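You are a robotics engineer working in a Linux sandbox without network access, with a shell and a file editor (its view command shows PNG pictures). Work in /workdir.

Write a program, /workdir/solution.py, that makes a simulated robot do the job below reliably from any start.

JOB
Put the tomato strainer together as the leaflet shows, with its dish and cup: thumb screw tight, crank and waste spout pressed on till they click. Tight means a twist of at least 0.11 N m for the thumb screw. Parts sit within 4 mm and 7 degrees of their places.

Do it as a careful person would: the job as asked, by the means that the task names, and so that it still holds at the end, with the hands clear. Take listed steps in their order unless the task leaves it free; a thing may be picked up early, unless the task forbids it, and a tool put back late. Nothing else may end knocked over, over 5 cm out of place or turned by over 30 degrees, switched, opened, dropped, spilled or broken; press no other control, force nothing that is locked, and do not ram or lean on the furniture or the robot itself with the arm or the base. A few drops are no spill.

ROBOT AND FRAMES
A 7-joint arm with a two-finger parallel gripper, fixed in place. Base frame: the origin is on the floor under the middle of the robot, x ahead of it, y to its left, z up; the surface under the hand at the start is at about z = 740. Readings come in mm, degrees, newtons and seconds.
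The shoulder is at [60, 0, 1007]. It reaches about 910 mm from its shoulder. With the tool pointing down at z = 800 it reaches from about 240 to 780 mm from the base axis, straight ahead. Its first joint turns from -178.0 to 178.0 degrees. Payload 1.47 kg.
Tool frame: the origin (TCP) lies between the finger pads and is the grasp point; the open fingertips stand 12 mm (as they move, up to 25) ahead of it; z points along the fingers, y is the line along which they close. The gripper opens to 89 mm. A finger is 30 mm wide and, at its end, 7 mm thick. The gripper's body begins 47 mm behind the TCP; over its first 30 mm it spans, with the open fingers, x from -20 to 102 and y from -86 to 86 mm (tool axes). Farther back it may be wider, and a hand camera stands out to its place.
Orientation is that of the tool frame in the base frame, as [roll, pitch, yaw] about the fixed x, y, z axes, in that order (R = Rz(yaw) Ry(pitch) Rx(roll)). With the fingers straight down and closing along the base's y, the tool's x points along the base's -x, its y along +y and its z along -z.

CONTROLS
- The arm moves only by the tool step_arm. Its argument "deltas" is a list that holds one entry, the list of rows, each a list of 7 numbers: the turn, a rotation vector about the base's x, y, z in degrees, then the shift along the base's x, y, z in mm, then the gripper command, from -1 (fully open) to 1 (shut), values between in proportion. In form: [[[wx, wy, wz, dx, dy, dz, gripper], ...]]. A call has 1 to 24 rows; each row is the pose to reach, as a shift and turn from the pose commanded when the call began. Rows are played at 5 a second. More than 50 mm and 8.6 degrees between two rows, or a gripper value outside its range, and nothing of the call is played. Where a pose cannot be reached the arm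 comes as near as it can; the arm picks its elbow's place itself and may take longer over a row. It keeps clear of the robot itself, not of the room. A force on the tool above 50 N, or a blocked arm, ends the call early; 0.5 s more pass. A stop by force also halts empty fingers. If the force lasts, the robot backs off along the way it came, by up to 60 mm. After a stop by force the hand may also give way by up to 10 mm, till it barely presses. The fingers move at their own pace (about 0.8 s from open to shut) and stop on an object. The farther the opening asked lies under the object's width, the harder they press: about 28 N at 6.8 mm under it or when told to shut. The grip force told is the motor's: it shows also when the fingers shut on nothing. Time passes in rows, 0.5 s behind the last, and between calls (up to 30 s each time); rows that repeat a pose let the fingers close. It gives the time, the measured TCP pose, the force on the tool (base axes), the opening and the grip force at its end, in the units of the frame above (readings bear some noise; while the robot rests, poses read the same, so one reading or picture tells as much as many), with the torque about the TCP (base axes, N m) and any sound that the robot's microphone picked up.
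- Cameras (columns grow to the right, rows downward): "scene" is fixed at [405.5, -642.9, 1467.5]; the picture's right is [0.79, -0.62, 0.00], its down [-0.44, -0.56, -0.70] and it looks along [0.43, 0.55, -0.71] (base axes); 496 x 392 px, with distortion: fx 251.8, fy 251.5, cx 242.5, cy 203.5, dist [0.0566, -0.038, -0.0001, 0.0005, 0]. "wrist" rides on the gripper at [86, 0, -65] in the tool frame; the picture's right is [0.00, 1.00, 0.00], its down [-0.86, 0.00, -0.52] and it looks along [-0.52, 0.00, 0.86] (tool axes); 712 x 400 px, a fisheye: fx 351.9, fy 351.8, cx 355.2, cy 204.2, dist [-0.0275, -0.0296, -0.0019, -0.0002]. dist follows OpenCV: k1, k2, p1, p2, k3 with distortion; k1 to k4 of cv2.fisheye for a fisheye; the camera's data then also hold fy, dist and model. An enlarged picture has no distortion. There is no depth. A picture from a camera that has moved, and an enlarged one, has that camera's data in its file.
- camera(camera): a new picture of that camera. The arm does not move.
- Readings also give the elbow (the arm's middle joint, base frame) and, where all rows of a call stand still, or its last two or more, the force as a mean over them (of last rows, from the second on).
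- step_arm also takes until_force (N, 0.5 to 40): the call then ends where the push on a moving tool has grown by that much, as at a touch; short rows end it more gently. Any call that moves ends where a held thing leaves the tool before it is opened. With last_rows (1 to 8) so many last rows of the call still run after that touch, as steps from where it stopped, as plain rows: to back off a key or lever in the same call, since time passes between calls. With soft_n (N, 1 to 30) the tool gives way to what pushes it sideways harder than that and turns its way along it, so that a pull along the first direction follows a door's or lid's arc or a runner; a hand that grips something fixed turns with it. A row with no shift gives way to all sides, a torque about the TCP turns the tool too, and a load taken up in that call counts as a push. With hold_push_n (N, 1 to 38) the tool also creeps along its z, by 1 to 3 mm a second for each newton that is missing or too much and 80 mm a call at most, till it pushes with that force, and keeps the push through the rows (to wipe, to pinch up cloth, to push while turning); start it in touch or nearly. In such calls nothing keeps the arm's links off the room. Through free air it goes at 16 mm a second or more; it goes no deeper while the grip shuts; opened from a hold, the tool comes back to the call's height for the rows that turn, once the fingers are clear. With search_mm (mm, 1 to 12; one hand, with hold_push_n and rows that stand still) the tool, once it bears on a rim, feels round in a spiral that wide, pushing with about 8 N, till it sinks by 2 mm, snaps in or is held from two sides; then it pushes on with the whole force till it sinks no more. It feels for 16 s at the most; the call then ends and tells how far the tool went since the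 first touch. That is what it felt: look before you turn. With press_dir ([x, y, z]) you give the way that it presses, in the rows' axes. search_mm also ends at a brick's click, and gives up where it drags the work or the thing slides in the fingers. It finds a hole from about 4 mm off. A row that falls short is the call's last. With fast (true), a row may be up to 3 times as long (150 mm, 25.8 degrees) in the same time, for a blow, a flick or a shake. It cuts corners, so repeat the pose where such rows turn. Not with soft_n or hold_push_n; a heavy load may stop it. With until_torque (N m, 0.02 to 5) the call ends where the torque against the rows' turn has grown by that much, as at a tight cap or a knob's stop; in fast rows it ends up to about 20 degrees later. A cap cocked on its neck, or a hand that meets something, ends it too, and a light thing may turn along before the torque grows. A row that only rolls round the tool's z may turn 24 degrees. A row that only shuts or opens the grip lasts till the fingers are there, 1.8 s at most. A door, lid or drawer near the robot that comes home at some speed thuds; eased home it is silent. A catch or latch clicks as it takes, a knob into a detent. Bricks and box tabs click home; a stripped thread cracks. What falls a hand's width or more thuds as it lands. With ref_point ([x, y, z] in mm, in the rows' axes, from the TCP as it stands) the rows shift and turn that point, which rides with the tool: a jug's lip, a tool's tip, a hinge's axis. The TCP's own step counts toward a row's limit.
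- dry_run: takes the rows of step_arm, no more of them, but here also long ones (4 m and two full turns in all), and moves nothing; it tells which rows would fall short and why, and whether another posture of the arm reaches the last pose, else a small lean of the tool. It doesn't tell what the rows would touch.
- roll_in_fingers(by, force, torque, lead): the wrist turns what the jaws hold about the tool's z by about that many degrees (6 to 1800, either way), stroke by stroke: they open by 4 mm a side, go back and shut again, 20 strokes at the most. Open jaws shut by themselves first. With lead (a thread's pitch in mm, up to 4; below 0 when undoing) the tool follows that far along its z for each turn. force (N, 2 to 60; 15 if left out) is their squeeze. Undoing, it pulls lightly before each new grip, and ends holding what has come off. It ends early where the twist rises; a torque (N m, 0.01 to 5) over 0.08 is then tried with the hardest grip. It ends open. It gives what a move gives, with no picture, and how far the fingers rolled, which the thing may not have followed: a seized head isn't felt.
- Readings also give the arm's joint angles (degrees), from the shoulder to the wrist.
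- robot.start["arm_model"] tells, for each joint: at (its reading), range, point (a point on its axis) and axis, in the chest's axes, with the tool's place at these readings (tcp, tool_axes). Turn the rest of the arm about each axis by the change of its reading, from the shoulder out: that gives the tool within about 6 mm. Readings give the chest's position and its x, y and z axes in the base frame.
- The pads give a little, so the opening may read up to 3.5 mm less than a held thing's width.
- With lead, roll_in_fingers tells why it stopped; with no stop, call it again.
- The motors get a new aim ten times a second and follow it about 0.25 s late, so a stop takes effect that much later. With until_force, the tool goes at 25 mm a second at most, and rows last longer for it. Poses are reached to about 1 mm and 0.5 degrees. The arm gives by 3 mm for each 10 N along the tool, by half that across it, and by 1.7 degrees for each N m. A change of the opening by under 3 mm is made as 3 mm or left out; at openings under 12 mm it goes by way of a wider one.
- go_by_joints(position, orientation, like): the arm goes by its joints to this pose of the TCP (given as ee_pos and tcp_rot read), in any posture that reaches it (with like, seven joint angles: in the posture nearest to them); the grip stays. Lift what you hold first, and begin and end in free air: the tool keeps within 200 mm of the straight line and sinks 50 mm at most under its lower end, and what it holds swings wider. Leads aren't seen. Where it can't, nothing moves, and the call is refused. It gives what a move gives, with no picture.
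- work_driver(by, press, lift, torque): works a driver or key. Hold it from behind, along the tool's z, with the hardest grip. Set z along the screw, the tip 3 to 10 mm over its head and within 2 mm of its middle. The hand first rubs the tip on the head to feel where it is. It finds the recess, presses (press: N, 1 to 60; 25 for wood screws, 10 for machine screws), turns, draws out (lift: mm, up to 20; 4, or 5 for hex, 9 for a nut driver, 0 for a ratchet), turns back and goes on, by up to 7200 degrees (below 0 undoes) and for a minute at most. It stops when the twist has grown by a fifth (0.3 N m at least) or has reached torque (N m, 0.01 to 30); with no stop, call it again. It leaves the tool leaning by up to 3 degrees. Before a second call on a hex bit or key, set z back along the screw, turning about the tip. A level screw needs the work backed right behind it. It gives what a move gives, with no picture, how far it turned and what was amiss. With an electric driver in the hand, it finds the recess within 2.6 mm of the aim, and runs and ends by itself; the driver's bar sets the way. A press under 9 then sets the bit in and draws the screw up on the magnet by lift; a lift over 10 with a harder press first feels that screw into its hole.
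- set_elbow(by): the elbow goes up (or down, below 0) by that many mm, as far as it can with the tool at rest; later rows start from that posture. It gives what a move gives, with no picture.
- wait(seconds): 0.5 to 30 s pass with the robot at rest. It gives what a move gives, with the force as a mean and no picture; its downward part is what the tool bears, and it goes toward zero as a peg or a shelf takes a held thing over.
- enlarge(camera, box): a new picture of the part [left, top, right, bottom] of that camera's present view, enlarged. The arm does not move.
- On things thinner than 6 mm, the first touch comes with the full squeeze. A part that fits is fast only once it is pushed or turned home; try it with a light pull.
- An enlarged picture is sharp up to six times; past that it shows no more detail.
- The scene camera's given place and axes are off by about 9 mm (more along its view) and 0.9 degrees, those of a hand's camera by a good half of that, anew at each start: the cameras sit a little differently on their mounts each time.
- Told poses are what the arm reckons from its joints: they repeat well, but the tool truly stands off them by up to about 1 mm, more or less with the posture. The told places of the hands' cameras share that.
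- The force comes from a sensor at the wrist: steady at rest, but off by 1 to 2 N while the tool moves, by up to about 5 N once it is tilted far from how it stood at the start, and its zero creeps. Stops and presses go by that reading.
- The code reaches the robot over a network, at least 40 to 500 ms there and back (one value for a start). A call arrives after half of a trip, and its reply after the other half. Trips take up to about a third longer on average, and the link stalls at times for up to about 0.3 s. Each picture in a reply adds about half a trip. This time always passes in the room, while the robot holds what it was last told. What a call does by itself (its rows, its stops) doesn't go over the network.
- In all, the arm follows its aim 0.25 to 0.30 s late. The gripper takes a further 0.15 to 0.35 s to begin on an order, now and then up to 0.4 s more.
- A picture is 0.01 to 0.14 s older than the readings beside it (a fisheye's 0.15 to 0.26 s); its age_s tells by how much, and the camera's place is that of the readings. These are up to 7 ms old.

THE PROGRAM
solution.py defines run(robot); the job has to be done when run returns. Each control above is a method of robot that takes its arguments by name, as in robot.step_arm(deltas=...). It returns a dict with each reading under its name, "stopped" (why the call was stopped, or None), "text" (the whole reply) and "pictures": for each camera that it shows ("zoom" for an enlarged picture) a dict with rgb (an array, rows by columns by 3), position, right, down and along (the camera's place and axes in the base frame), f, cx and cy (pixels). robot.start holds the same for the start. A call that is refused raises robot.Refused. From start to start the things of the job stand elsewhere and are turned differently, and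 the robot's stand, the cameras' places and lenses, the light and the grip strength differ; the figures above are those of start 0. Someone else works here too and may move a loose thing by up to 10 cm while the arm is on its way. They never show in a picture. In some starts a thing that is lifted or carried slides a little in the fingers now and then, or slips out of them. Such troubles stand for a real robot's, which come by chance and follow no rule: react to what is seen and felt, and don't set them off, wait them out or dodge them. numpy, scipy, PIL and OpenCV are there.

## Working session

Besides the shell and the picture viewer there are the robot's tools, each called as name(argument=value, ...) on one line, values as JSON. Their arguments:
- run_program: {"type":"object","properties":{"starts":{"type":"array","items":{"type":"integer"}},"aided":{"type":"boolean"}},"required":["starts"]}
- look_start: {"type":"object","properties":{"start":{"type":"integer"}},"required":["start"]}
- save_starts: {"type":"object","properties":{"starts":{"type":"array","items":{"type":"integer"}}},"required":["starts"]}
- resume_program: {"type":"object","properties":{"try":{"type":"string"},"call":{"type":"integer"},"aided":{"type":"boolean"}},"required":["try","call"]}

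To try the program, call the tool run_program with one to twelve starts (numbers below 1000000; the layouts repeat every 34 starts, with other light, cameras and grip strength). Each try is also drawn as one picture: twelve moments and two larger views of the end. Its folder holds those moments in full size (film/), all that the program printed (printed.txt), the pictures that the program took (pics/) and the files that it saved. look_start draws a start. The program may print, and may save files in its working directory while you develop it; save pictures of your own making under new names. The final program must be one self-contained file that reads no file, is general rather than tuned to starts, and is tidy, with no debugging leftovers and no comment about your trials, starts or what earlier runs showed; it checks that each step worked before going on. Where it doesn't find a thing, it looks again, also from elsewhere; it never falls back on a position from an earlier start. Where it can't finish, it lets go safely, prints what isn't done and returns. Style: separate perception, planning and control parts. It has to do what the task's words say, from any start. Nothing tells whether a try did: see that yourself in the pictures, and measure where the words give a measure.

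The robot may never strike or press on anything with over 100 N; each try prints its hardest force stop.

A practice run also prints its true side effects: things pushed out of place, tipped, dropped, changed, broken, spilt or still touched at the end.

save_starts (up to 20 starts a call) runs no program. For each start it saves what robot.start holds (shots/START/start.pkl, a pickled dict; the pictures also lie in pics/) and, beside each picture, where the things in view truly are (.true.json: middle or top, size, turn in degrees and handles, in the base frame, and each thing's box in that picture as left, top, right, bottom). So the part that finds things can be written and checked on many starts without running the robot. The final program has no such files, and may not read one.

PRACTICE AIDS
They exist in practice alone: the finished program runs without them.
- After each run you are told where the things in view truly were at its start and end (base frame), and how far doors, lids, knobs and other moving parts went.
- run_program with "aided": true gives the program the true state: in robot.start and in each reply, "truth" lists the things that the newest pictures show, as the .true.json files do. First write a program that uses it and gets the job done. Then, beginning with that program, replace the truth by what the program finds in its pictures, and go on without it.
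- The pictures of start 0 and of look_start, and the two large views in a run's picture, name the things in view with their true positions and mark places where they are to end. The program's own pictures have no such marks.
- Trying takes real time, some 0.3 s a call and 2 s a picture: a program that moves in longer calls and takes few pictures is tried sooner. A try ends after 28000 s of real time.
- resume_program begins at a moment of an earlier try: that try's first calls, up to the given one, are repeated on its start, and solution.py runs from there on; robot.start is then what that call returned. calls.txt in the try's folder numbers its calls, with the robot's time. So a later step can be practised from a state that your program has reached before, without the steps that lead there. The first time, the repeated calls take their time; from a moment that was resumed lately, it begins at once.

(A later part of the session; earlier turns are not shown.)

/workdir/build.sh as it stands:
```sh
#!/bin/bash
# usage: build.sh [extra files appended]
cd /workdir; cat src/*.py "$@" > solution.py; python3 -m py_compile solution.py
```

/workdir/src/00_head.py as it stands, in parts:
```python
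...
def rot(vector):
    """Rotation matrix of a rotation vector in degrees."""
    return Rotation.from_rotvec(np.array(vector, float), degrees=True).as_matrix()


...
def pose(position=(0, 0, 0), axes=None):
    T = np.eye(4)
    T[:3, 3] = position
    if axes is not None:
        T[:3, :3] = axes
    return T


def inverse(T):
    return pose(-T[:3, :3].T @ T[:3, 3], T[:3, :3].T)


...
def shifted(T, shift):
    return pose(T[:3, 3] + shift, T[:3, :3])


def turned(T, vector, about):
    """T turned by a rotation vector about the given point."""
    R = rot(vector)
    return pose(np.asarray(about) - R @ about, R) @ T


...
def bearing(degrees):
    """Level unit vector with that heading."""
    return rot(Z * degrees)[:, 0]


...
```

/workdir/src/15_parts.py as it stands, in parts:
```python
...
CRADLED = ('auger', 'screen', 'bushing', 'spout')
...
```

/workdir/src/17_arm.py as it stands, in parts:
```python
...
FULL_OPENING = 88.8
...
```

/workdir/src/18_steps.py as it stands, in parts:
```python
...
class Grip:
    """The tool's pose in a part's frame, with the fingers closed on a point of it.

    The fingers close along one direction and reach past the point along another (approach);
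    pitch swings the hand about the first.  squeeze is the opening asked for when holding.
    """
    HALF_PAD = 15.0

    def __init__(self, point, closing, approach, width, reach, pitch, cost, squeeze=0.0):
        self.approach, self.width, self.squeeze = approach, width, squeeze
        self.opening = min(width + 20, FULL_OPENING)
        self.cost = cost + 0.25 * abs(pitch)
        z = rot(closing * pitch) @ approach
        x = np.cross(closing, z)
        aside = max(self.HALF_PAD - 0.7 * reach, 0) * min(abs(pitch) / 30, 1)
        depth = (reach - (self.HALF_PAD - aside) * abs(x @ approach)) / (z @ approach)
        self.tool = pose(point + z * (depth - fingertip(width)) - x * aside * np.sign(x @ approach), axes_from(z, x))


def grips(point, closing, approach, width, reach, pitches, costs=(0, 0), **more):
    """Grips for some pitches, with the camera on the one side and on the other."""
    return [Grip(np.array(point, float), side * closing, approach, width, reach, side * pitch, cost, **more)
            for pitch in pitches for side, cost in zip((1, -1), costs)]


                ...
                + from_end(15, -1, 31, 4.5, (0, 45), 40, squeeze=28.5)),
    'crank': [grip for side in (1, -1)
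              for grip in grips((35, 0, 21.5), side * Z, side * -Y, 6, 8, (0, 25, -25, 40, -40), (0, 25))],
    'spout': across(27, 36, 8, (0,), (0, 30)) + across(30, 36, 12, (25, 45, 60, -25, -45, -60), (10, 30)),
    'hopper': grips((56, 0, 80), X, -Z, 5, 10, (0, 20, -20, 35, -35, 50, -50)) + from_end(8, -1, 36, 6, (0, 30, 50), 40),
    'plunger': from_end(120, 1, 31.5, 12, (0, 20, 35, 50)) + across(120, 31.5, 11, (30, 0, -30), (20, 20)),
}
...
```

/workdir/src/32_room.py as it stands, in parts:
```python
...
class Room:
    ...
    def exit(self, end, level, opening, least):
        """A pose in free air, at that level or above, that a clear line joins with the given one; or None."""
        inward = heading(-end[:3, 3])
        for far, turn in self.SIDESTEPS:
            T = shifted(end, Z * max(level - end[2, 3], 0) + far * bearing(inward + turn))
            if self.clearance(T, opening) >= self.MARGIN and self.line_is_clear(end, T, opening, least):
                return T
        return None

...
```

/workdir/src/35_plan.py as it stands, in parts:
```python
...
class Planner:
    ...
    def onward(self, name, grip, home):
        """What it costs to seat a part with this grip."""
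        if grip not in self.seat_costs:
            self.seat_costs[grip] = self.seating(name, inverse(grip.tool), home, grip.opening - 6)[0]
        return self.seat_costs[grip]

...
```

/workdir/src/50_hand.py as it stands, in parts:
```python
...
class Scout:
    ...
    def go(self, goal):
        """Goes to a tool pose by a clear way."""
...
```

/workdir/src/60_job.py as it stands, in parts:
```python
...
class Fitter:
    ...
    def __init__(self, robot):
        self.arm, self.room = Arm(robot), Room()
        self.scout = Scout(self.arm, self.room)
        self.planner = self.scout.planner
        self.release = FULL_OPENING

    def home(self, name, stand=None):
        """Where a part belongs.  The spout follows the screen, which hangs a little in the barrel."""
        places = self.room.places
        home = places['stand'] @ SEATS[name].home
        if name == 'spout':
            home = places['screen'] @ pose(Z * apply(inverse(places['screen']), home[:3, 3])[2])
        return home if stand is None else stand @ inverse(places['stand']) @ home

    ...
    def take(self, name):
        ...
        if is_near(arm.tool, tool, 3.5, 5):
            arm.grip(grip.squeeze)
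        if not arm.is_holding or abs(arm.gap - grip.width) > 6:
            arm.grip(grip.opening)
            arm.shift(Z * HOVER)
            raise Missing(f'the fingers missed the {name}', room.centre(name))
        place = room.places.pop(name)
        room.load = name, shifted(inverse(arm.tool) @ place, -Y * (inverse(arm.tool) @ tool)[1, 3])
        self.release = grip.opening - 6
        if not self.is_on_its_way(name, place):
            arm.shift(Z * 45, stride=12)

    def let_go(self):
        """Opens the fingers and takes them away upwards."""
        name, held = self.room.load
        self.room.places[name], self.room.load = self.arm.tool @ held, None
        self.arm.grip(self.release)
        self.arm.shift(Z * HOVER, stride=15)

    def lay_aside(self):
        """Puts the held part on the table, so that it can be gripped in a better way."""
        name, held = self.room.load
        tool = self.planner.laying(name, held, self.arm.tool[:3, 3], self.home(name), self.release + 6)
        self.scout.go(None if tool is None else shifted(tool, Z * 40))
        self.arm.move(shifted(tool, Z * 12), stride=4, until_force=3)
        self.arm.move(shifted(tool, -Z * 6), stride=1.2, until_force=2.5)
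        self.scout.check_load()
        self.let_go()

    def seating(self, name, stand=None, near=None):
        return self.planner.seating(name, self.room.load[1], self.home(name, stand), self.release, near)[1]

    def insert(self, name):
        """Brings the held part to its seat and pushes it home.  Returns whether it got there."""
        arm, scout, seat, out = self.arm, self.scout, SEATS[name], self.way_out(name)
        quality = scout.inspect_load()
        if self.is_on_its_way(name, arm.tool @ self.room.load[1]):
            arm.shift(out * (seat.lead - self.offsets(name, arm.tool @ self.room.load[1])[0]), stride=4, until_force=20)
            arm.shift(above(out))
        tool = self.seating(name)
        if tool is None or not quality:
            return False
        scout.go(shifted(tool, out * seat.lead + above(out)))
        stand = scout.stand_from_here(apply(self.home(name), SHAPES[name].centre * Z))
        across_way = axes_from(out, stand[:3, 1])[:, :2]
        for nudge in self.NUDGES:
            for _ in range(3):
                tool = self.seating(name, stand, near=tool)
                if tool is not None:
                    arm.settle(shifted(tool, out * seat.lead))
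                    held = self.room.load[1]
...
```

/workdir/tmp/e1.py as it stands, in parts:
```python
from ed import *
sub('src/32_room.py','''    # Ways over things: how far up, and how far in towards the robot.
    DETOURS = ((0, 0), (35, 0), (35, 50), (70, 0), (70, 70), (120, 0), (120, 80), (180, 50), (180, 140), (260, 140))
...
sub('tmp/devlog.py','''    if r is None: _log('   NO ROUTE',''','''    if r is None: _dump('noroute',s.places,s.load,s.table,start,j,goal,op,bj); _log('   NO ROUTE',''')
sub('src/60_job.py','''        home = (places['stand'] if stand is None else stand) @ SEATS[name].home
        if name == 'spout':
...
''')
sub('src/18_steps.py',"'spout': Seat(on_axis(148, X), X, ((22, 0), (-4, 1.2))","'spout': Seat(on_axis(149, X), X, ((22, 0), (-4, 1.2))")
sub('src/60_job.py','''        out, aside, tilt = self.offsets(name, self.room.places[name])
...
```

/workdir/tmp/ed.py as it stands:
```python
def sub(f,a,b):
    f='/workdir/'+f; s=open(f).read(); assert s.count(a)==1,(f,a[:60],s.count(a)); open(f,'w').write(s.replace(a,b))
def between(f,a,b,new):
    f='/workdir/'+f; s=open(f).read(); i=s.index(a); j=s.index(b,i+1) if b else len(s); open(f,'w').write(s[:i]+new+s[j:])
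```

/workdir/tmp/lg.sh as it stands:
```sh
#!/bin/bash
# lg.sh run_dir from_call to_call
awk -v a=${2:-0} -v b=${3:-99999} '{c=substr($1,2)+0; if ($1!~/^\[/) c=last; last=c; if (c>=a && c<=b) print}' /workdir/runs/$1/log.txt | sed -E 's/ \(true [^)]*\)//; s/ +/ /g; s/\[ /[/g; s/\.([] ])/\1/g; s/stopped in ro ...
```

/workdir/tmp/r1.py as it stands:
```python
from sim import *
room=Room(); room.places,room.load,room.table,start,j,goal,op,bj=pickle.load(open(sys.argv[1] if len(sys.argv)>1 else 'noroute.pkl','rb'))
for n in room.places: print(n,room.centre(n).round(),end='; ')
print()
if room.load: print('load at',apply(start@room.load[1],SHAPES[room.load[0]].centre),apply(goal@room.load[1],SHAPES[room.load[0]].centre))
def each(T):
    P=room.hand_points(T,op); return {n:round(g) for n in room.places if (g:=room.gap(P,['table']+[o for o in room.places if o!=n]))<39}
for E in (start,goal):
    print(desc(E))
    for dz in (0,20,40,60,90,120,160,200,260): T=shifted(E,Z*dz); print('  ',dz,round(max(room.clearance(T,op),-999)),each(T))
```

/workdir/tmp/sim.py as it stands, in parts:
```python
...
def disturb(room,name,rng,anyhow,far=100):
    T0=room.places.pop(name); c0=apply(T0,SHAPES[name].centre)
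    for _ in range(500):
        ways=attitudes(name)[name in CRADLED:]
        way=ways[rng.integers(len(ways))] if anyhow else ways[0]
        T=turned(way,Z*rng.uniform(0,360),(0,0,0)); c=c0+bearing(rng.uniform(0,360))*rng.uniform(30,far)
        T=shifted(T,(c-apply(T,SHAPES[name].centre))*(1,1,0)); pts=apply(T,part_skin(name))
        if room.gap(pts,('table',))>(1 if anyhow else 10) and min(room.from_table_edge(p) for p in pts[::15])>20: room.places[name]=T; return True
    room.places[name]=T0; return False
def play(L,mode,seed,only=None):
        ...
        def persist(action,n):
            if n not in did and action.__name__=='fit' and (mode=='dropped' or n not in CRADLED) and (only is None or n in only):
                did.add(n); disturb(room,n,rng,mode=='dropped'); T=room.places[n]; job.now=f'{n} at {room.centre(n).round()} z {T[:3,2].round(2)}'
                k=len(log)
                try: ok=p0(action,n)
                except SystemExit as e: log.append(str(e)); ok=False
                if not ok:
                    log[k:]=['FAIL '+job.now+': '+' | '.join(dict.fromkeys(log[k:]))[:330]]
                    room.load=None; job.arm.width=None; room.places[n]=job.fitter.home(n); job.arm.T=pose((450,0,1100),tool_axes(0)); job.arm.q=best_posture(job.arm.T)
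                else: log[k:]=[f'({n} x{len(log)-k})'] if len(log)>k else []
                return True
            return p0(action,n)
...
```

```bash
cd /workdir/tmp; cat > e2.py <<'E'
from ed import *
sub('src/32_room.py','''        for far, turn in self.SIDESTEPS:
            T = shifted(end, Z * max(level - end[2, 3], 0) + far * bearing(inward + turn))
''','''        for lean, (far, turn) in product((0, 25), self.SIDESTEPS):
            T = pose(end[:3, 3] + Z * max(level - end[2, 3], 0) + far * bearing(inward + turn),
                     rot(bearing(inward + 90) * lean) @ end[:3, :3])
''')
sub('src/18_steps.py','''    pitch swings the hand about the first.  squeeze is the opening asked for when holding.
''','''    pitch swings the hand about the first.  squeeze is the opening asked for when holding.
    A makeshift grip serves only to lay the part out anew.
''')
sub('src/18_steps.py','''pitch, cost, squeeze=0.0):
        self.approach, self.width, self.squeeze = approach, width, squeeze
''','''pitch, cost, squeeze=0.0, makeshift=False):
        self.approach, self.width, self.squeeze, self.makeshift = approach, width, squeeze, makeshift
''')
sub('src/18_steps.py','''    'crank': [grip for side in (1, -1)
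              for grip in grips((35, 0, 21.5), side * Z, side * -Y, 6, 8, (0, 25, -25, 40, -40), (0, 25))],
''','''    'crank': [grip for side in (1, -1)
              for grip in grips((35, 0, 21.5), side * Z, side * -Y, 6, 8, (0, 25, -25, 40, -40), (0, 25))
              + grips((68, 0, 48), X, side * -Y, 22, 7, (0, 30, -30), makeshift=True)
              + grips((0, 0, 1), X, side * -Y, 22, 7, (0,), (30, 30), makeshift=True)],
''')
sub('src/35_plan.py','''            self.seat_costs[grip] = self.seating(name, inverse(grip.tool), home, grip.opening - 6)[0]
''','''            self.seat_costs[grip] = (np.inf if grip.makeshift
                                     else self.seating(name, inverse(grip.tool), home, grip.opening - 6)[0])
''')
sub('src/60_job.py','''        self.release = FULL_OPENING
''','''        self.grip = None
''')
sub('src/60_job.py','''        self.release = grip.opening - 6
''','''        self.grip = grip
''')
sub('src/60_job.py','self.arm.grip(self.release)','self.arm.grip(self.grip.release)')
sub('src/60_job.py','self.home(name), self.release + 6)','self.home(name), self.grip.opening)')
sub('src/60_job.py','self.home(name, stand), self.release, near)[1]','self.home(name, stand), self.grip.release, near)[1]')
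sub('src/60_job.py','''        if tool is None or not quality:
            return False
        scout.go(''','''        if tool is None or not quality or self.grip.makeshift:
            return False
        scout.go(''')
sub('src/35_plan.py','home, grip.opening - 6)[0])','home, grip.release)[0])')
sub('src/18_steps.py','''        self.opening = min(width + 20, FULL_OPENING)
''','''        self.opening, self.release = width + 20, width + 14
''')
sub('tmp/sim.py',"        T=turned(way,Z*rng.uniform(0,360),(0,0,0));","        T=turned(way,Z*rng.uniform(0,360),(0,0,0)) if anyhow else T0;")
sub('tmp/sim.py',"disturb(room,n,rng,mode=='dropped')","disturb(room,n,rng,mode=='dropped' or n in CRADLED)")
E
python3 e2.py; export OMP_NUM_THREADS=1; (timeout 560 python3 sim.py plain 4 > s0.txt 2>&1; timeout 500 python3 sim.py dropped 0 1 2 3 4 >> s0.txt 2>&1 &  timeout 550 python3 sim.py moved $(seq 0 19) > s1.txt 2>&1; wait); tail -n 60 s0.txt s1.txt
```

```text
==> s0.txt <==
seed 4 layout 7 done 10 22s {(1, True): 52, (2, True): 1}
     Trying again: the screw is not yet where it should be.
seed 0 layout 0 done 10 53s {(1, True): 31, (2, True): 1, (1, False): 1}
     FAIL dish at [ 662. -308.  761.] z [ 0.  0. -1.]: Trying again: there is no way to grip the dish. | LOST dish
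     FAIL auger at [546. -10. 759.] z [-0.27  0.96 -0.1 ]: Trying again: no pose of the hand is in reach and clear.
     FAIL screw at [602. 522. 759.] z [ 0.  0. -1.]: Trying again: there is no way to grip the screw. | LOST screw
     FAIL bushing at [457. 273. 750.] z [-0. -0. -1.]: Trying again: the bushing is not yet where it should be.
     FAIL hopper at [754. 328. 784.] z [ 0. -0. -1.]: Trying again: the hopper is not yet where it should be.
     FAIL plunger at [583. 329. 804.] z [-0. -0. -1.]: Trying again: there is no way to grip the plunger. | LOST plunger
seed 1 layout 1 done 10 19s {(1, True): 47, (2, True): 1} (auger x1)
     FAIL hopper at [796. 306. 778.] z [0.65 0.57 0.51]: Trying again: there is no way to grip the hopper. | LOST hopper
seed 2 layout 2 done 10 46s {(1, True): 34, (1, False): 3}
     FAIL dish at [ 613. -351.  761.] z [ 0.  0. -1.]: Trying again: there is no way to grip the dish. | LOST dish
     FAIL screw at [764. 350. 750.] z [-0.32 -0.87  0.38]: Trying again: there is no way to grip the screw. | LOST screw
     FAIL bushing at [462. 374. 750.] z [ 0.  0. -1.]: Trying again: the bushing is not yet where it should be.
     FAIL hopper at [762. 235. 784.] z [ 0. -0. -1.]: Trying again: the hopper is not yet where it should be.
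seed 3 layout 3 done 10 13s {(1, True): 45, (2, True): 1, (1, False): 2} (spout x1)
     FAIL dish at [ 559. -384.  761.] z [ 0. -0. -1.]: Trying again: there is no way to grip the dish. | LOST dish
     FAIL screw at [583. 606. 759.] z [ 0.  0. -1.]: Trying again: there is no way to grip the screw. | LOST screw
seed 4 layout 7 done 10 56s {(1, True): 39, (2, True): 2} (cup x1)
     FAIL dish at [ 683. -267.  761.] z [-0.  0. -1.]: Trying again: there is no way to grip the dish. | LOST dish
     FAIL auger at [570. -27. 759.] z [0. 1. 0.]: Trying again: there is no way to grip the auger. | LOST auger
     FAIL screw at [576. 413. 759.] z [ 0.  0. -1.]: Trying again: there is no way to grip the screw. | LOST screw
     FAIL bushing at [464. 215. 750.] z [ 0.  0. -1.]: Trying again: the bushing is not yet where it should be.

==> s1.txt <==
seed 0 layout 0 done 10 17s {(1, True): 46}
     FAIL screw at [565. 497. 752.] z [-0.92  0.4   0.  ]: Trying again: there is no way to grip the screw. | LOST screw
seed 1 layout 1 done 10 12s {(1, True): 50, (2, True): 1}
seed 2 layout 2 done 10 13s {(1, True): 53} (screw x1)
seed 3 layout 3 done 10 21s {(1, True): 49, (2, True): 5} (screw x1)
seed 4 layout 7 done 10 19s {(1, True): 52, (2, True): 1}
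seed 5 layout 0 done 10 21s {(1, True): 40, (1, False): 12} (screw x1)
seed 6 layout 1 done 10 11s {(1, True): 50, (2, True): 1}
seed 7 layout 2 done 10 14s {(1, True): 53} (screw x1)
seed 8 layout 3 done 10 29s {(1, True): 47, (2, True): 5, (1, False): 2} (screw x1)
seed 9 layout 7 done 10 25s {(1, True): 54} (screw x1)
seed 10 layout 0 done 10 29s {(1, True): 37, (1, False): 15} (crank x1)
seed 11 layout 1 done 10 20s {(1, True): 50, (2, True): 1}
seed 12 layout 2 done 10 16s {(1, True): 47, (2, True): 1}
     FAIL plunger at [823. 439. 804.] z [0. 0. 1.]: Trying again: there is no way to grip the plunger. | LOST plunger
seed 13 layout 3 done 10 25s {(1, True): 50, (2, True): 5} (screw x1)
seed 14 layout 7 done 10 18s {(1, True): 52, (2, True): 1}
seed 15 layout 0 done 10 22s {(1, True): 49, (1, False): 1}
seed 16 layout 1 done 10 20s {(1, True): 50, (2, True): 1, (1, False): 1}
seed 17 layout 2 done 10 14s {(1, True): 46, (2, True): 1}
     FAIL plunger at [842. 488. 804.] z [0. 0. 1.]: Trying again: there is no way to grip the plunger. | LOST plunger
seed 18 layout 3 done 10 22s {(1, True): 48, (2, True): 5} (screw x1)
seed 19 layout 7 done 10 15s {(1, True): 52, (2, True): 1} (screw x1)
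```

```bash
cd /workdir; ./build.sh tmp/devlog.py
```

```text
(no output)
```

run_program(starts=[2,3,4,5,6,7,8,9], aided=true)

```text
start 2: the program ran to its end; ended at 801 s after 350 calls; force stops 0; side effects: none; picture: runs/023_start2/film.png
truly, at the start (base frame, mm): pulp dish middle [599.0, -318.0, 761.0], turned 87.0 degrees; skins cup middle [457.0, -328.0, 766.0], turned -38.0 degrees; strainer auger middle [475.0, 138.0, 787.0], turned -92.0 degrees; strainer screen middle [466.0, -75.0, 786.0], turned -92.0 degrees; shaft bushing middle [481.0, 296.0, 786.0], turned -92.0 degrees; strainer hopper middle [739.0, 200.0, 784.0], turned 38.0 degrees; strainer plunger middle [754.0, 434.0, 804.0], turned -58.0 degrees; thumb screw middle [687.0, 327.0, 752.0], turned -67.0 degrees; strainer crank middle [555.0, 432.0, 751.0], turned 179.0 degrees; waste spout middle [461.0, -200.0, 786.0], turned -119.0 degrees; drying rest middle [471.0, 42.0, 763.0], turned -92.0 degrees
truly, at the end (base frame, mm): pulp dish middle [620.0, 96.0, 775.0], turned -90.0 degrees; skins cup middle [619.0, 8.0, 780.0], turned 45.0 degrees; strainer screen middle [620.0, 114.0, 843.0], turned 46.0 degrees; shaft bushing middle [620.0, 262.0, 844.0], turned 52.0 degrees; strainer hopper middle [620.0, 220.0, 923.0], turned 19.0 degrees; strainer plunger middle [620.0, 221.0, 941.0], turned -106.0 degrees; thumb screw middle [620.0, 157.0, 888.0], turned -161.0 degrees; strainer crank middle [621.0, 310.0, 810.0], turned 177.0 degrees; waste spout middle [621.0, 46.0, 841.0], turned 92.0 degrees; drying rest middle [471.0, 42.0, 763.0], turned -92.0 degrees
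Trying again: the hopper is not where it was.
The strainer is put together.

start 3: the program ran to its end; ended at 797 s after 362 calls; force stops 0; side effects: none; picture: runs/023_start3/film.png
truly, at the start (base frame, mm): pulp dish middle [537.0, -316.0, 761.0], turned -171.0 degrees; skins cup middle [656.0, 27.0, 766.0], turned -140.0 degrees; strainer auger middle [362.0, 73.0, 787.0], turned -91.0 degrees; strainer screen middle [359.0, -140.0, 786.0], turned -91.0 degrees; shaft bushing middle [364.0, 231.0, 786.0], turned -91.0 degrees; strainer hopper middle [715.0, 408.0, 784.0], turned -155.0 degrees; strainer plunger middle [574.0, 368.0, 804.0], turned -11.0 degrees; thumb screw middle [534.0, 543.0, 752.0], turned -147.0 degrees; strainer crank middle [478.0, 346.0, 751.0], turned -165.0 degrees; waste spout middle [357.0, -265.0, 786.0], turned -117.0 degrees
truly, at the end (base frame, mm): pulp dish middle [520.0, 96.0, 775.0], turned 90.0 degrees; skins cup middle [520.0, 8.0, 780.0], turned 142.0 degrees; strainer auger middle [520.0, 178.0, 844.0], turned 0.0 degrees; strainer screen middle [520.0, 114.0, 844.0], turned 177.0 degrees; shaft bushing middle [520.0, 261.0, 844.0], turned 87.0 degrees; strainer hopper middle [715.0, 408.0, 784.0], turned -155.0 degrees; strainer plunger middle [475.0, 476.0, 804.0], turned 2.0 degrees; thumb screw middle [520.0, 157.0, 888.0], turned -149.0 degrees; strainer crank middle [700.0, 226.0, 751.0], turned -150.0 degrees; waste spout middle [357.0, -265.0, 786.0], turned -93.0 degrees; drying rest middle [360.0, -23.0, 763.0], turned -91.0 degrees
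Trying again: the screen is not yet where it should be.
Trying again: the screen is not yet where it should be.
Trying again: the screw is not yet where it should be.
Trying again: the arm finds no way.
Trying again: the arm finds no way.
Trying again: the arm finds no way.
Trying again: the arm finds no way.
Trying again: the arm finds no way.
Trying again: the arm finds no way.
Trying again: the arm finds no way.
Not done: crank, spout, hopper, plunger.

start 4: the program ran to its end; ended at 714 s after 318 calls; force stops 0; side effects: none; picture: runs/023_start4/film.png
truly, at the start (base frame, mm): pulp dish middle [590.0, -169.0, 761.0], turned 41.0 degrees; skins cup middle [770.0, 188.0, 766.0], turned -144.0 degrees; strainer auger middle [453.0, 62.0, 787.0], turned -89.0 degrees; strainer screen middle [458.0, -152.0, 786.0], turned -89.0 degrees; shaft bushing middle [450.0, 220.0, 786.0], turned -89.0 degrees; strainer hopper middle [752.0, 476.0, 784.0], turned -121.0 degrees; strainer plunger middle [451.0, 639.0, 804.0], turned -140.0 degrees; thumb screw middle [583.0, 385.0, 752.0], turned 13.0 degrees; strainer crank middle [463.0, 337.0, 751.0], turned 166.0 degrees; waste spout middle [461.0, -277.0, 786.0], turned -115.0 degrees; drying rest middle [456.0, -34.0, 763.0], turned -89.0 degrees
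truly, at the end (base frame, mm): pulp dish middle [620.0, 96.0, 775.0], turned 89.0 degrees; skins cup middle [620.0, 8.0, 780.0], turned 147.0 degrees; strainer screen middle [620.0, 114.0, 843.0], turned 147.0 degrees; shaft bushing middle [620.0, 262.0, 844.0], turned 24.0 degrees; strainer hopper middle [620.0, 220.0, 923.0], turned -162.0 degrees; strainer plunger middle [621.0, 219.0, 941.0], turned -180.0 degrees; thumb screw middle [620.0, 157.0, 888.0], turned -164.0 degrees; strainer crank middle [621.0, 309.0, 810.0], turned 179.0 degrees; waste spout middle [621.0, 46.0, 841.0], turned 87.0 degrees; drying rest middle [455.0, -34.0, 763.0], turned -89.0 degrees
The strainer is put together.

start 5: the program ran to its end; ended at 1090 s after 431 calls; force stops 0; side effects: none; picture: runs/023_start5/film.png
truly, at the start (base frame, mm): pulp dish middle [709.0, -252.0, 761.0], turned -30.0 degrees; skins cup middle [624.0, -59.0, 766.0], turned 152.0 degrees; strainer auger middle [477.0, 160.0, 787.0], turned -91.0 degrees; strainer screen middle [473.0, -54.0, 786.0], turned -91.0 degrees; shaft bushing middle [480.0, 318.0, 786.0], turned -91.0 degrees; strainer hopper middle [761.0, 419.0, 784.0], turned 100.0 degrees; strainer plunger middle [516.0, 456.0, 804.0], turned 168.0 degrees; thumb screw middle [628.0, 539.0, 752.0], turned 173.0 degrees; strainer crank middle [424.0, 422.0, 751.0], turned 161.0 degrees; waste spout middle [470.0, -179.0, 786.0], turned -118.0 degrees; drying rest middle [475.0, 64.0, 763.0], turned -91.0 degrees
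truly, at the end (base frame, mm): pulp dish middle [621.0, 146.0, 775.0], turned -90.0 degrees; skins cup middle [620.0, 57.0, 780.0], turned -140.0 degrees; strainer auger middle [620.0, 228.0, 844.0], turned -179.0 degrees; strainer screen middle [620.0, 164.0, 844.0], turned 123.0 degrees; shaft bushing middle [620.0, 312.0, 844.0], turned 90.0 degrees; strainer hopper middle [625.0, 525.0, 784.0], turned 99.0 degrees; strainer plunger middle [516.0, 456.0, 804.0], turned 168.0 degrees; thumb screw middle [620.0, 207.0, 888.0], turned -179.0 degrees; strainer crank middle [501.0, -349.0, 751.0], turned 150.0 degrees; waste spout middle [471.0, -179.0, 786.0], turned -80.0 degrees; drying rest middle [476.0, 64.0, 763.0], turned -91.0 degrees
Trying again: the screw is not yet where it should be.
Trying again: the screw is not yet where it should be.
Trying again: the crank slipped out of the fingers.
Trying again: the crank is not yet where it should be.
Trying again: the crank is not yet where it should be.
Trying again: the crank is not yet where it should be.
Trying again: the crank is not yet where it should be.
Trying again: the crank is not yet where it should be.
Trying again: the crank is not yet where it should be.
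Not done: crank, spout, hopper, plunger.

start 6: the program ran to its end; ended at 746 s after 344 calls; force stops 0; side effects: none; picture: runs/023_start6/film.png
truly, at the start (base frame, mm): pulp dish middle [575.0, -250.0, 761.0], turned -116.0 degrees; skins cup middle [597.0, -386.0, 766.0], turned 85.0 degrees; strainer auger middle [425.0, 5.0, 787.0], turned -87.0 degrees; strainer screen middle [435.0, -208.0, 786.0], turned -87.0 degrees; shaft bushing middle [418.0, 163.0, 786.0], turned -87.0 degrees; strainer hopper middle [720.0, 319.0, 784.0], turned 116.0 degrees; strainer plunger middle [459.0, 578.0, 804.0], turned 50.0 degrees; thumb screw middle [531.0, 188.0, 752.0], turned 20.0 degrees; strainer crank middle [561.0, 295.0, 751.0], turned 173.0 degrees; waste spout middle [441.0, -333.0, 786.0], turned -114.0 degrees; peg block middle [450.0, 422.0, 752.0], turned -90.0 degrees
truly, at the end (base frame, mm): pulp dish middle [620.0, -4.0, 775.0], turned -91.0 degrees; skins cup middle [620.0, -92.0, 780.0], turned 37.0 degrees; strainer screen middle [620.0, 14.0, 844.0], turned 104.0 degrees; shaft bushing middle [620.0, 162.0, 844.0], turned 17.0 degrees; strainer hopper middle [621.0, 120.0, 923.0], turned -156.0 degrees; strainer plunger middle [621.0, 120.0, 941.0], turned 17.0 degrees; thumb screw middle [620.0, 57.0, 888.0], turned -70.0 degrees; strainer crank middle [621.0, 209.0, 810.0], turned 178.0 degrees; waste spout middle [620.0, -54.0, 842.0], turned 92.0 degrees; drying rest middle [430.0, -91.0, 763.0], turned -87.0 degrees
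The strainer is put together.

start 7: the program ran to its end; ended at 852 s after 361 calls; force stops 0; side effects: none; picture: runs/023_start7/film.png
truly, at the start (base frame, mm): pulp dish middle [647.0, -261.0, 761.0], turned -136.0 degrees; skins cup middle [527.0, -444.0, 766.0], turned 66.0 degrees; strainer auger middle [480.0, -1.0, 787.0], turned -89.0 degrees; strainer screen middle [483.0, -214.0, 786.0], turned -89.0 degrees; shaft bushing middle [478.0, 157.0, 786.0], turned -90.0 degrees; strainer hopper middle [764.0, 126.0, 784.0], turned 18.0 degrees; strainer plunger middle [666.0, 270.0, 804.0], turned -69.0 degrees; thumb screw middle [646.0, 412.0, 752.0], turned -148.0 degrees; strainer crank middle [489.0, 292.0, 751.0], turned 161.0 degrees; waste spout middle [484.0, -339.0, 786.0], turned -116.0 degrees; peg block middle [500.0, 422.0, 752.0], turned -90.0 degrees; drying rest middle [481.0, -97.0, 763.0], turned -89.0 degrees
truly, at the end (base frame, mm): pulp dish middle [669.0, -4.0, 775.0], turned -90.0 degrees; skins cup middle [669.0, -92.0, 780.0], turned 29.0 degrees; strainer screen middle [670.0, 14.0, 844.0], turned 119.0 degrees; shaft bushing middle [670.0, 162.0, 844.0], turned 20.0 degrees; strainer hopper middle [670.0, 120.0, 923.0], turned -11.0 degrees; strainer plunger middle [670.0, 120.0, 941.0], turned -86.0 degrees; thumb screw middle [670.0, 57.0, 888.0], turned -142.0 degrees; strainer crank middle [671.0, 209.0, 810.0], turned 179.0 degrees; waste spout middle [671.0, -54.0, 841.0], turned 165.0 degrees; drying rest middle [483.0, -97.0, 763.0], turned -89.0 degrees
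Trying again: the screw is not yet where it should be.
The strainer is put together.

start 8: the program ran to its end; ended at 889 s after 404 calls; force stops 0; side effects: none; picture: runs/023_start8/film.png
truly, at the start (base frame, mm): pulp dish middle [654.0, -94.0, 761.0], turned 39.0 degrees; skins cup middle [727.0, 122.0, 766.0], turned -71.0 degrees; strainer auger middle [484.0, 165.0, 787.0], turned -88.0 degrees; strainer screen middle [491.0, -48.0, 786.0], turned -88.0 degrees; shaft bushing middle [479.0, 323.0, 786.0], turned -88.0 degrees; strainer hopper middle [762.0, 413.0, 784.0], turned 93.0 degrees; strainer plunger middle [642.0, 470.0, 804.0], turned 180.0 degrees; thumb screw middle [562.0, 648.0, 752.0], turned 144.0 degrees; strainer crank middle [466.0, 425.0, 751.0], turned 170.0 degrees; waste spout middle [496.0, -173.0, 786.0], turned -114.0 degrees
truly, at the end (base frame, mm): pulp dish middle [620.0, 146.0, 775.0], turned -90.0 degrees; skins cup middle [621.0, 58.0, 780.0], turned -28.0 degrees; strainer auger middle [620.0, 228.0, 844.0], turned -1.0 degrees; strainer screen middle [620.0, 163.0, 844.0], turned 177.0 degrees; shaft bushing middle [620.0, 312.0, 844.0], turned 13.0 degrees; strainer hopper middle [650.0, -249.0, 784.0], turned 70.0 degrees; strainer plunger middle [642.0, 470.0, 804.0], turned 180.0 degrees; thumb screw middle [620.0, 207.0, 888.0], turned 152.0 degrees; strainer crank middle [623.0, 359.0, 810.0], turned 176.0 degrees; waste spout middle [496.0, -173.0, 786.0], turned -39.0 degrees; drying rest middle [488.0, 69.0, 763.0], turned -88.0 degrees
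Trying again: the screw is not yet where it should be.
Trying again: the hopper is not where it was.
Trying again: the crank is not yet where it should be.
Trying again: the crank is not yet where it should be.
Trying again: the crank is not yet where it should be.
Trying again: the arm finds no way.
Trying again: there is no way to grip the crank.
Trying again: there is no way to grip the crank.
Trying again: there is no way to grip the crank.
Not done: crank, spout, hopper, plunger.

start 9: the program ran to its end; ended at 762 s after 346 calls; force stops 0; side effects: none; picture: runs/023_start9/film.png
truly, at the start (base frame, mm): pulp dish middle [570.0, -246.0, 761.0], turned -171.0 degrees; skins cup middle [566.0, -94.0, 766.0], turned 97.0 degrees; strainer auger middle [387.0, 48.0, 787.0], turned -94.0 degrees; strainer screen middle [371.0, -165.0, 786.0], turned -94.0 degrees; shaft bushing middle [399.0, 205.0, 786.0], turned -95.0 degrees; strainer hopper middle [673.0, 246.0, 784.0], turned 113.0 degrees; strainer plunger middle [525.0, 551.0, 804.0], turned -85.0 degrees; thumb screw middle [551.0, 451.0, 752.0], turned -69.0 degrees; strainer crank middle [508.0, 359.0, 751.0], turned 149.0 degrees; waste spout middle [362.0, -290.0, 786.0], turned -121.0 degrees; drying rest middle [380.0, -48.0, 763.0], turned -94.0 degrees
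truly, at the end (base frame, mm): pulp dish middle [570.0, 96.0, 775.0], turned 90.0 degrees; skins cup middle [571.0, 8.0, 780.0], turned 24.0 degrees; strainer screen middle [570.0, 114.0, 843.0], turned 143.0 degrees; shaft bushing middle [570.0, 262.0, 844.0], turned 121.0 degrees; strainer hopper middle [570.0, 220.0, 923.0], turned 125.0 degrees; strainer plunger middle [570.0, 220.0, 941.0], turned -52.0 degrees; thumb screw middle [570.0, 157.0, 888.0], turned -179.0 degrees; strainer crank middle [569.0, 309.0, 810.0], turned 1.0 degrees; waste spout middle [571.0, 46.0, 841.0], turned 127.0 degrees; drying rest middle [380.0, -48.0, 763.0], turned -94.0 degrees
The strainer is put together.
```

```bash
cd /workdir; W=170 tmp/lg.sh 023_start3 | awk '/STEP fit screen/{p=1} /STEP fit screw/{p=0} p' | head -40;  W=170 tmp/lg.sh 023_start3 | awk '/STEP fit crank/{p=1} p' | head -16
```

```text
[102 183s] STEP fit screen cpu 25
[102 183s] grasp screen cost 16 #0 [357 -147 800] lean 0>-136 face -91
[107 192s] lying screen q=0.85 moved [-0.1 -0.6 -0.2] 0deg err [-1.3 -0.3 0.1]
[107 192s] grasp screen cost 16 #0 [358 -147 800] lean 0>-91 face -91
[111 201s] took screen gap 38.0 24.8
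[113 202s] held screen q=0.87 gap 38.0 change [-0 0 0.1 -0 0.1 -0 ] err [-0.6 -0.7 -0.3]
[118 209s] stand from here [-0.3 0 -0.1]
[121 214s] held screen q=0.85 gap 38.0 change [-0.1 -0 -0 -0 0 -0 ] err [-0.2 -0.5 0.2]
[124 226s] push screen True short by -0.1 [523 107 858] lean 15>180 face -91 F [0.5 -8.6 -2.4] gap 38.0 j [14 20 -3 109 4 67 100]
[128 232s] seated screen q=0.83 offsets [1.6 3.1 3.4] in stand [51.7 -0.2 104.9] err [-0.7 -0.8 -0.3]
[133 239s] seated screen q=0.86 offsets [1.3 3.7 3.6] in stand [51.4 -0.3 104.6] err [-0.8 -0.5 -0.9]
[137 245s] seated screen q=0.89 offsets [1.4 3.7 3.6] in stand [51.5 -0.2 104.6] err [-0.8 -0.6 -0.9]
[137 245s] PRINT Trying again: the screen is not yet where it should be.
[137 245s] grasp screen cost 20 #0 [519 105 854] lean 4>90 face -90
[141 251s] lying screen q=0.88 moved [0.1 -0.2 0.3] 0deg err [-0.7 -0.8 -0.6]
[141 251s] grasp screen cost 20 #0 [519 104 855] lean 4>90 face -90
[144 258s] took screen gap 37.0 24.6
[146 260s] held screen q=0.82 gap 37.0 change [-0.2 0.1 -0.1 -0 0 0 ] err [-0.7 -0.6 -0.5]
[152 271s] stand from here [-0.3 0 -0.5]
[155 275s] held screen q=0.87 gap 37.0 change [0 0 -0 -0 0 -0] err [-0.4 -0.9 -0.1]
[158 288s] push screen True short by -0.1 [520 107 858] lean 0>-90 face -90 F [-0.1 -10 0.4] gap 37.0 j [11 9 2 125 -1 46 104]
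[162 293s] seated screen q=0.84 offsets [1.9 3.3 3.5] in stand [52 0.1 104.8] err [-0.5 -1.1 -0.5]
[166 299s] seated screen q=0.87 offsets [1.8 3.8 3.6] in stand [51.9 0.1 104.4] err [-0.5 -0.9 -1.1]
[170 306s] seated screen q=0.90 offsets [1.8 3.8 3.6] in stand [51.9 0.1 104.4] err [-0.5 -1 -1 ]
[170 306s] PRINT Trying again: the screen is not yet where it should be.
[170 306s] grasp screen cost 20 #0 [519 104 854] lean 4>90 face -90
[174 312s] lying screen q=0.87 moved [0.4 -0.1 0.2] 0deg err [-0.2 -1 -0.8]
[174 312s] grasp screen cost 20 #0 [520 104 855] lean 4>90 face -90
[177 319s] took screen gap 37.0 24.9
[179 320s] held screen q=0.81 gap 37.0 change [-0.1 -0.1 -0 0 -0 -0.5] err [-0.1 -1 -0.8]
[185 332s] stand from here [-0.3 -0 -0.1]
[188 336s] held screen q=0.84 gap 37.0 change [0 -0 -0 -0 0 0] err [-0.7 -0.4 0.1]
[191 349s] push screen True short by -0.3 [523 107 857] lean 15>-179 face -90 F [-1.4 -9.4 -1.1] gap 37.0 j [12 20 0 109 3 67 101]
[195 354s] seated screen q=0.85 offsets [0.6 1.5 2 ] in stand [50.6 -0.2 105.3] err [-0.6 -0.7 0.3]
[195 354s] PRINT The screen is in its place.
[303 714s] STEP fit crank cpu 42
[303 714s] grasp crank cost 38 #24 [479 332 771] lean 40>15 face 15
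[309 724s] lying crank q=0.96 moved [-0.4 -2.5 0.3] 0deg err [-0.2 -1.6 0.3]
[309 724s] grasp crank cost 37 #24 [478 330 771] lean 40>15 face 15
[313 733s] took crank gap 6.9 24.9
[315 734s] held crank q=0.89 gap 6.9 change [0.1 0.8 0.7 0.9 -0.9 0.6] err [0.8 -1.1 -0.2]
[319 740s] PRINT Trying again: the arm finds no way.
[321 742s] held crank q=0.89 gap 6.9 change [0.2 -0.1 -0.1 -0.4 0 -0.1] err [0.5 -0.5 0.1]
[324 745s] PRINT Trying again: the arm finds no way.
[326 746s] held crank q=0.87 gap 6.9 change [-0.1 -0.1 -0.2 -0.3 0.4 -0.2] err [-0.3 -1.1 -0 ]
[329 750s] PRINT Trying again: the arm finds no way.
[331 751s] held crank q=0.89 gap 6.9 change [0 0 0 -0 -0.1 -0 ] err [0 -1.1 0.1]
[334 755s] PRINT Trying again: the arm finds no way.
[336 756s] held crank q=0.89 gap 6.9 change [-0 -0 -0.1 -0.1 0.1 -0.1] err [0.2 -0.8 -0.5]
[339 759s] PRINT Trying again: the arm finds no way.
[341 760s] held crank q=0.87 gap 6.9 change [0 0 0.1 0.1 -0.1 0.1] err [0.6 -1.4 0.5]
```

```bash
cd /workdir; W=170 tmp/lg.sh 023_start5 | awk '/STEP fit crank/{p=1} p' | head -50; echo; W=170 tmp/lg.sh 023_start8 | awk '/STEP fit crank/{p=1} p' | head -50
```

```text
[302 823s] STEP fit crank cpu 42
[302 823s] grasp crank cost 27 #18 [421 408 767] lean 0>72 face -18
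[308 834s] lying crank q=0.89 moved [-0.7 0.1 0.2] 0deg err [0.5 -0.1 0.1]
[308 834s] grasp crank cost 27 #18 [421 408 767] lean 0>-128 face -19
[312 845s] took crank gap 6.7 27.6
[314 846s] held crank q=0.82 gap 6.7 change [0.1 0 0.5 0.7 -0.3 0.1] err [0.7 -0.6 -0.2]
[314 846s] laying crank [619 -263 767] lean 1>-80 face -30
[317 856s] step_arm row 4: the held thing left the tool; the commanded pose is now the measured one ['heard: thud'] F [0.3 0 0.7] gap 0.0
[317 856s] PRINT Trying again: the crank slipped out of the fingers.
[317 856s] search crank [625.5 -249.4 894.4]
[336 889s] lying crank q=0.85 moved [-0.9 0.2 -0 ] 1deg err [-0.3 -1.3 0.2]
[336 889s] lying crank q=0.85 moved [0.3 0.7 -0 ] 1deg err [-0.3 -1.3 0.2]
[336 889s] lying crank q=0.58 moved [-1.9 -1.3 0.2] 1deg err [59.2 -34.1 0.3]
[336 889s] lying crank q=0.76 moved [0.4 -0.7 -1.1] 1deg err [-0.3 -1.5 0.1]
[336 889s] lying crank q=0.76 moved [0.3 0.3 -0.1] 1deg err [-0.3 -1.5 -0 ]
[336 889s] anyhow crank q=0.85 z [0.48, 0.88, 0.0] err [-0.3 -1.3 0.2]
[336 889s] confirm crank [576.5 -267.7 751 ] True
[336 889s] grasp crank cost 23 #18 [617 -266 767] lean 0>4 face -29
[342 903s] lying crank q=0.92 moved [-0.2 -0 0.1] 0deg err [-0.4 -1.4 0.1]
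[342 903s] grasp crank cost 23 #18 [616 -266 767] lean 0>-9 face -29
[346 914s] took crank gap 6.7 27.7
[348 915s] held crank q=0.87 gap 6.7 change [-0 0.2 0.3 0.5 -0.6 0.1] err [-0 -0.7 -0.1]
[348 915s] laying crank [544 -338 768] lean 1>-81 face -30
[351 925s] step_arm row 13: force [] F [0.2 -0.5 -0.1] gap 6.7
[353 929s] PRINT Trying again: the crank is not yet where it should be.
[353 929s] grasp crank cost 24 #18 [543 -338 767] lean 0>31 face -30
[357 934s] lying crank q=0.92 moved [0.2 -0.5 0.1] 0deg err [0.1 -1.5 0.1]
[357 934s] grasp crank cost 23 #18 [544 -339 767] lean 0>28 face -30
[361 945s] took crank gap 6.7 27.2
[363 946s] held crank q=0.83 gap 6.7 change [-0.8 0.1 0.4 0.5 -0.6 0.5] err [-0.5 -0.8 0.1]
[363 946s] laying crank [495 -364 768] lean 1>-88 face -30
[366 956s] step_arm row 12: force [] F [0.1 -0.6 0 ] gap 6.7
[368 960s] PRINT Trying again: the crank is not yet where it should be.
[368 960s] grasp crank cost 24 #18 [494 -363 767] lean 0>170 face -30
[372 965s] lying crank q=0.91 moved [0.5 -0.5 -0.2] 0deg err [-0.5 -0.7 0.1]
[372 965s] grasp crank cost 25 #18 [494 -364 767] lean 0>-17 face -30
[376 976s] took crank gap 6.7 28.2
[378 977s] held crank q=0.83 gap 6.7 change [-0.2 0.1 0.4 0.6 -0.6 0.2] err [-0.3 -0.2 0.1]
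[378 977s] laying crank [494 -363 768] lean 1>-88 face -30
[381 986s] step_arm row 13: force [] F [0.1 0.1 0.3] gap 6.7
[383 991s] PRINT Trying again: the crank is not yet where it should be.
[383 991s] grasp crank cost 24 #18 [494 -363 767] lean 0>73 face -30
[387 996s] lying crank q=0.92 moved [-0 -0.4 -0.1] 0deg err [-1.1 -0.4 0.1]
[387 996s] grasp crank cost 24 #18 [493 -364 767] lean 0>50 face -30
[391 1006s] took crank gap 6.7 27.7
[393 1008s] held crank q=0.83 gap 6.7 change [-0.2 0 0.3 0.5 -0.6 -0.1] err [-0.9 -0.3 0.4]
[393 1008s] laying crank [493 -363 768] lean 1>-97 face -30
[396 1017s] step_arm row 13: force [] F [0.9 0 0.5] gap 6.7
[398 1021s] PRINT Trying again: the crank is not yet where it should be.
[398 1021s] grasp crank cost 24 #18 [494 -363 767] lean 0>11 face -30

[280 617s] STEP fit crank cpu 49
[280 617s] grasp crank cost 25 #18 [465 412 767] lean 0>79 face -11
[286 625s] lying crank q=0.93 moved [-0.1 -2.2 0.2] 1deg err [0.3 -0.1 0.3]
[286 625s] grasp crank cost 26 #18 [465 411 767] lean 0>-20 face -10
[290 634s] took crank gap 6.7 28.5
[292 635s] held crank q=0.81 gap 6.7 change [-0 0.2 0.4 0.9 -0.5 0.4] err [-0.3 0.3 0.2]
[292 635s] laying crank [494 -338 768] lean 1>-91 face -30
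[297 648s] step_arm row 12: force [] F [-0.4 0.3 0 ] gap 6.7
[299 651s] PRINT Trying again: the crank is not yet where it should be.
[299 651s] grasp crank cost 22 #18 [494 -338 767] lean 1>124 face -30
[303 655s] lying crank q=0.93 moved [0.2 -1.3 -0.4] 1deg err [-0.4 -0 0.2]
[303 655s] grasp crank cost 23 #18 [494 -339 767] lean 0>5 face -30
[307 663s] took crank gap 6.7 28.1
[309 664s] held crank q=0.85 gap 6.7 change [-0.2 0.2 0.5 0.7 -0.5 0.3] err [0.3 -0.1 -0.5]
[309 664s] laying crank [494 -338 768] lean 1>-86 face -30
[312 671s] step_arm row 12: force [] F [0 0.1 -0.1] gap 6.7
[314 674s] PRINT Trying again: the crank is not yet where it should be.
[314 674s] grasp crank cost 22 #18 [494 -338 767] lean 0>50 face -30
[318 678s] lying crank q=0.93 moved [0 -0.2 -0 ] 0deg err [0.2 0 0.1]
[318 678s] grasp crank cost 23 #18 [494 -338 767] lean 0>38 face -30
[322 686s] took crank gap 6.7 28.1
[324 687s] held crank q=0.83 gap 6.7 change [0.1 0.2 0.5 0.8 -0.5 0.2] err [0.2 -0.2 -0.5]
[324 687s] laying crank [494 -338 768] lean 1>-87 face -30
[327 694s] step_arm row 12: force [] F [-0.2 -0.1 0.1] gap 6.7
[329 697s] PRINT Trying again: the crank is not yet where it should be.
[329 697s] grasp crank cost 23 #18 [493 -337 767] lean 0>-105 face -30
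[332 700s] lying crank q=0.93 moved [0.3 -1.1 -0.4] 1deg err [-0 -0.1 0.1]
[332 700s] grasp crank cost 23 #18 [494 -338 767] lean 0>-66 face -30
[336 708s] took crank gap 6.7 27.9
[338 709s] held crank q=0.81 gap 6.7 change [-0.2 0.1 0.2 -0.1 -0.6 -0.1] err [-0.2 -0.1 -0.1]
[343 716s] stand from here [-0 -0.1 -0.2]
[346 719s] held crank q=0.95 gap 6.7 change [0.1 0.3 -0.2 0.3 0.1 0.3] err [0.5 0.2 -0.4]
[347 725s] step_arm None ['heard: snap'] F [0 2.8 -1.9] gap 6.7
[348 726s] push crank True short by -1.3 [655 345 861] lean 0>-97 face -0 F [2.3 6.8 -3.2] gap 6.7 j [30 52 -1 57 1 71 30]
[353 739s] seated crank q=0.92 offsets [0.4 1.5 0.6] in stand [-53.4 0.9 104.2] err [0.1 0.1 0.3]
[353 739s] hang crank 3.1
[354 741s] NO ROUTE True [655 339 922] lean 1>-109 face -0 -> [620 386 885] lean 15>-90 face 90 13 -inf
[354 741s] NO ROUTE False [655 339 922] lean 1>-109 face -0 -> [620 386 885] lean 15>-90 face 90 13 -inf
[354 741s] NO ROUTE True [655 339 922] lean 1>-109 face -0 -> [620 386 885] lean 15>-90 face 90 13 -inf
[354 741s] PRINT Trying again: the arm finds no way.
[354 741s] grasp crank cost inf
[354 741s] PRINT Trying again: there is no way to grip the crank.
[354 741s] search crank [623.1 359.1 810.3]
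[372 766s] lying crank q=0.08 moved [1.5 -2.2 0.1] 0deg err [37.8 -6.3 -58.8]
[372 766s] lying crank q=0.08 moved [0.1 3.1 0 ] 2deg err [-31.6 28.5 -59 ]
[372 766s] lying crank q=0.12 moved [-0.1 -1.4 0.1] 1deg err [-33.8 32 -58.8]
[372 766s] lying crank q=0.40 moved [-0.8 0.1 0.2] 1deg err [-31.2 24.4 -43.1]
[372 766s] lying crank q=0.36 moved [-0.3 0.6 0.2] 0deg err [-7 -5.4 -67.1]
[372 766s] anyhow crank q=0.61 z [0.01, 1.0, -0.01] err [-12.5 0 -65.2]
[372 766s] confirm crank [687.2 314 751 ] True
```

```bash
cd /workdir; sed -n '313,321p' runs/023_start3/calls.txt | cut -c1-260; grep -h "TRUTH moved" runs/023*/log.txt | cut -c1-130; grep -c REFUSED runs/023*/log.txt;  grep -h REFUSED runs/023*/log.txt | cut -c1-220 | head; grep -h "not where it was" -B2 runs/023_start[28]/log.txt | cut -c1-170
```

```text
313 732.7 s step_arm
314 733.9 s wait
315 734.1 s enlarge
316 736.4 s step_arm
317 738.4 s step_arm
318 739.4 s step_arm
319 740.5 s step_arm
320 741.7 s wait
321 742.0 s enlarge
runs/023_start2/log.txt:1
runs/023_start3/log.txt:0
runs/023_start4/log.txt:1
runs/023_start5/log.txt:2
runs/023_start6/log.txt:0
runs/023_start7/log.txt:0
runs/023_start8/log.txt:1
runs/023_start9/log.txt:1
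[150 282s] REFUSED go_by_joints it found no way there; nothing moved
[143 252s] REFUSED go_by_joints it found no way there; nothing moved
[166 358s] REFUSED go_by_joints it found no way there; nothing moved
[221 490s] REFUSED go_by_joints it found no way there; nothing moved
[167 282s] REFUSED go_by_joints it found no way there; nothing moved
[144 250s] REFUSED go_by_joints it found no way there; nothing moved
[283 682s]    lying hopper q=0.35 moved [-1.3  0.5  0.2] 1deg err [-0.3  1.6  0.2] (true [739.0, 200.0, 784.0] 38.0/0)
[283 682s]    lying hopper q=0.35 moved [-1.3  0.5  0.2] 1deg err [-0.3  1.6  0.2] (true [739.0, 200.0, 784.0] 38.0/0)
[283 682s] PRINT Trying again: the hopper is not where it was.
--
[221 520s]    lying hopper q=0.41 moved [ 2.7  0.5 -0.1] 4deg err [-1.1 -1.   2.3] (true [654.0, -248.0, 784.0] 48.0/0)
[221 520s]    lying hopper q=0.08 moved [ 0.7  0.7 -0.1] 6deg err [-0.4 -0.9  2.3] (true [654.0, -248.0, 784.0] 48.0/0)
[221 520s] PRINT Trying again: the hopper is not where it was.
```

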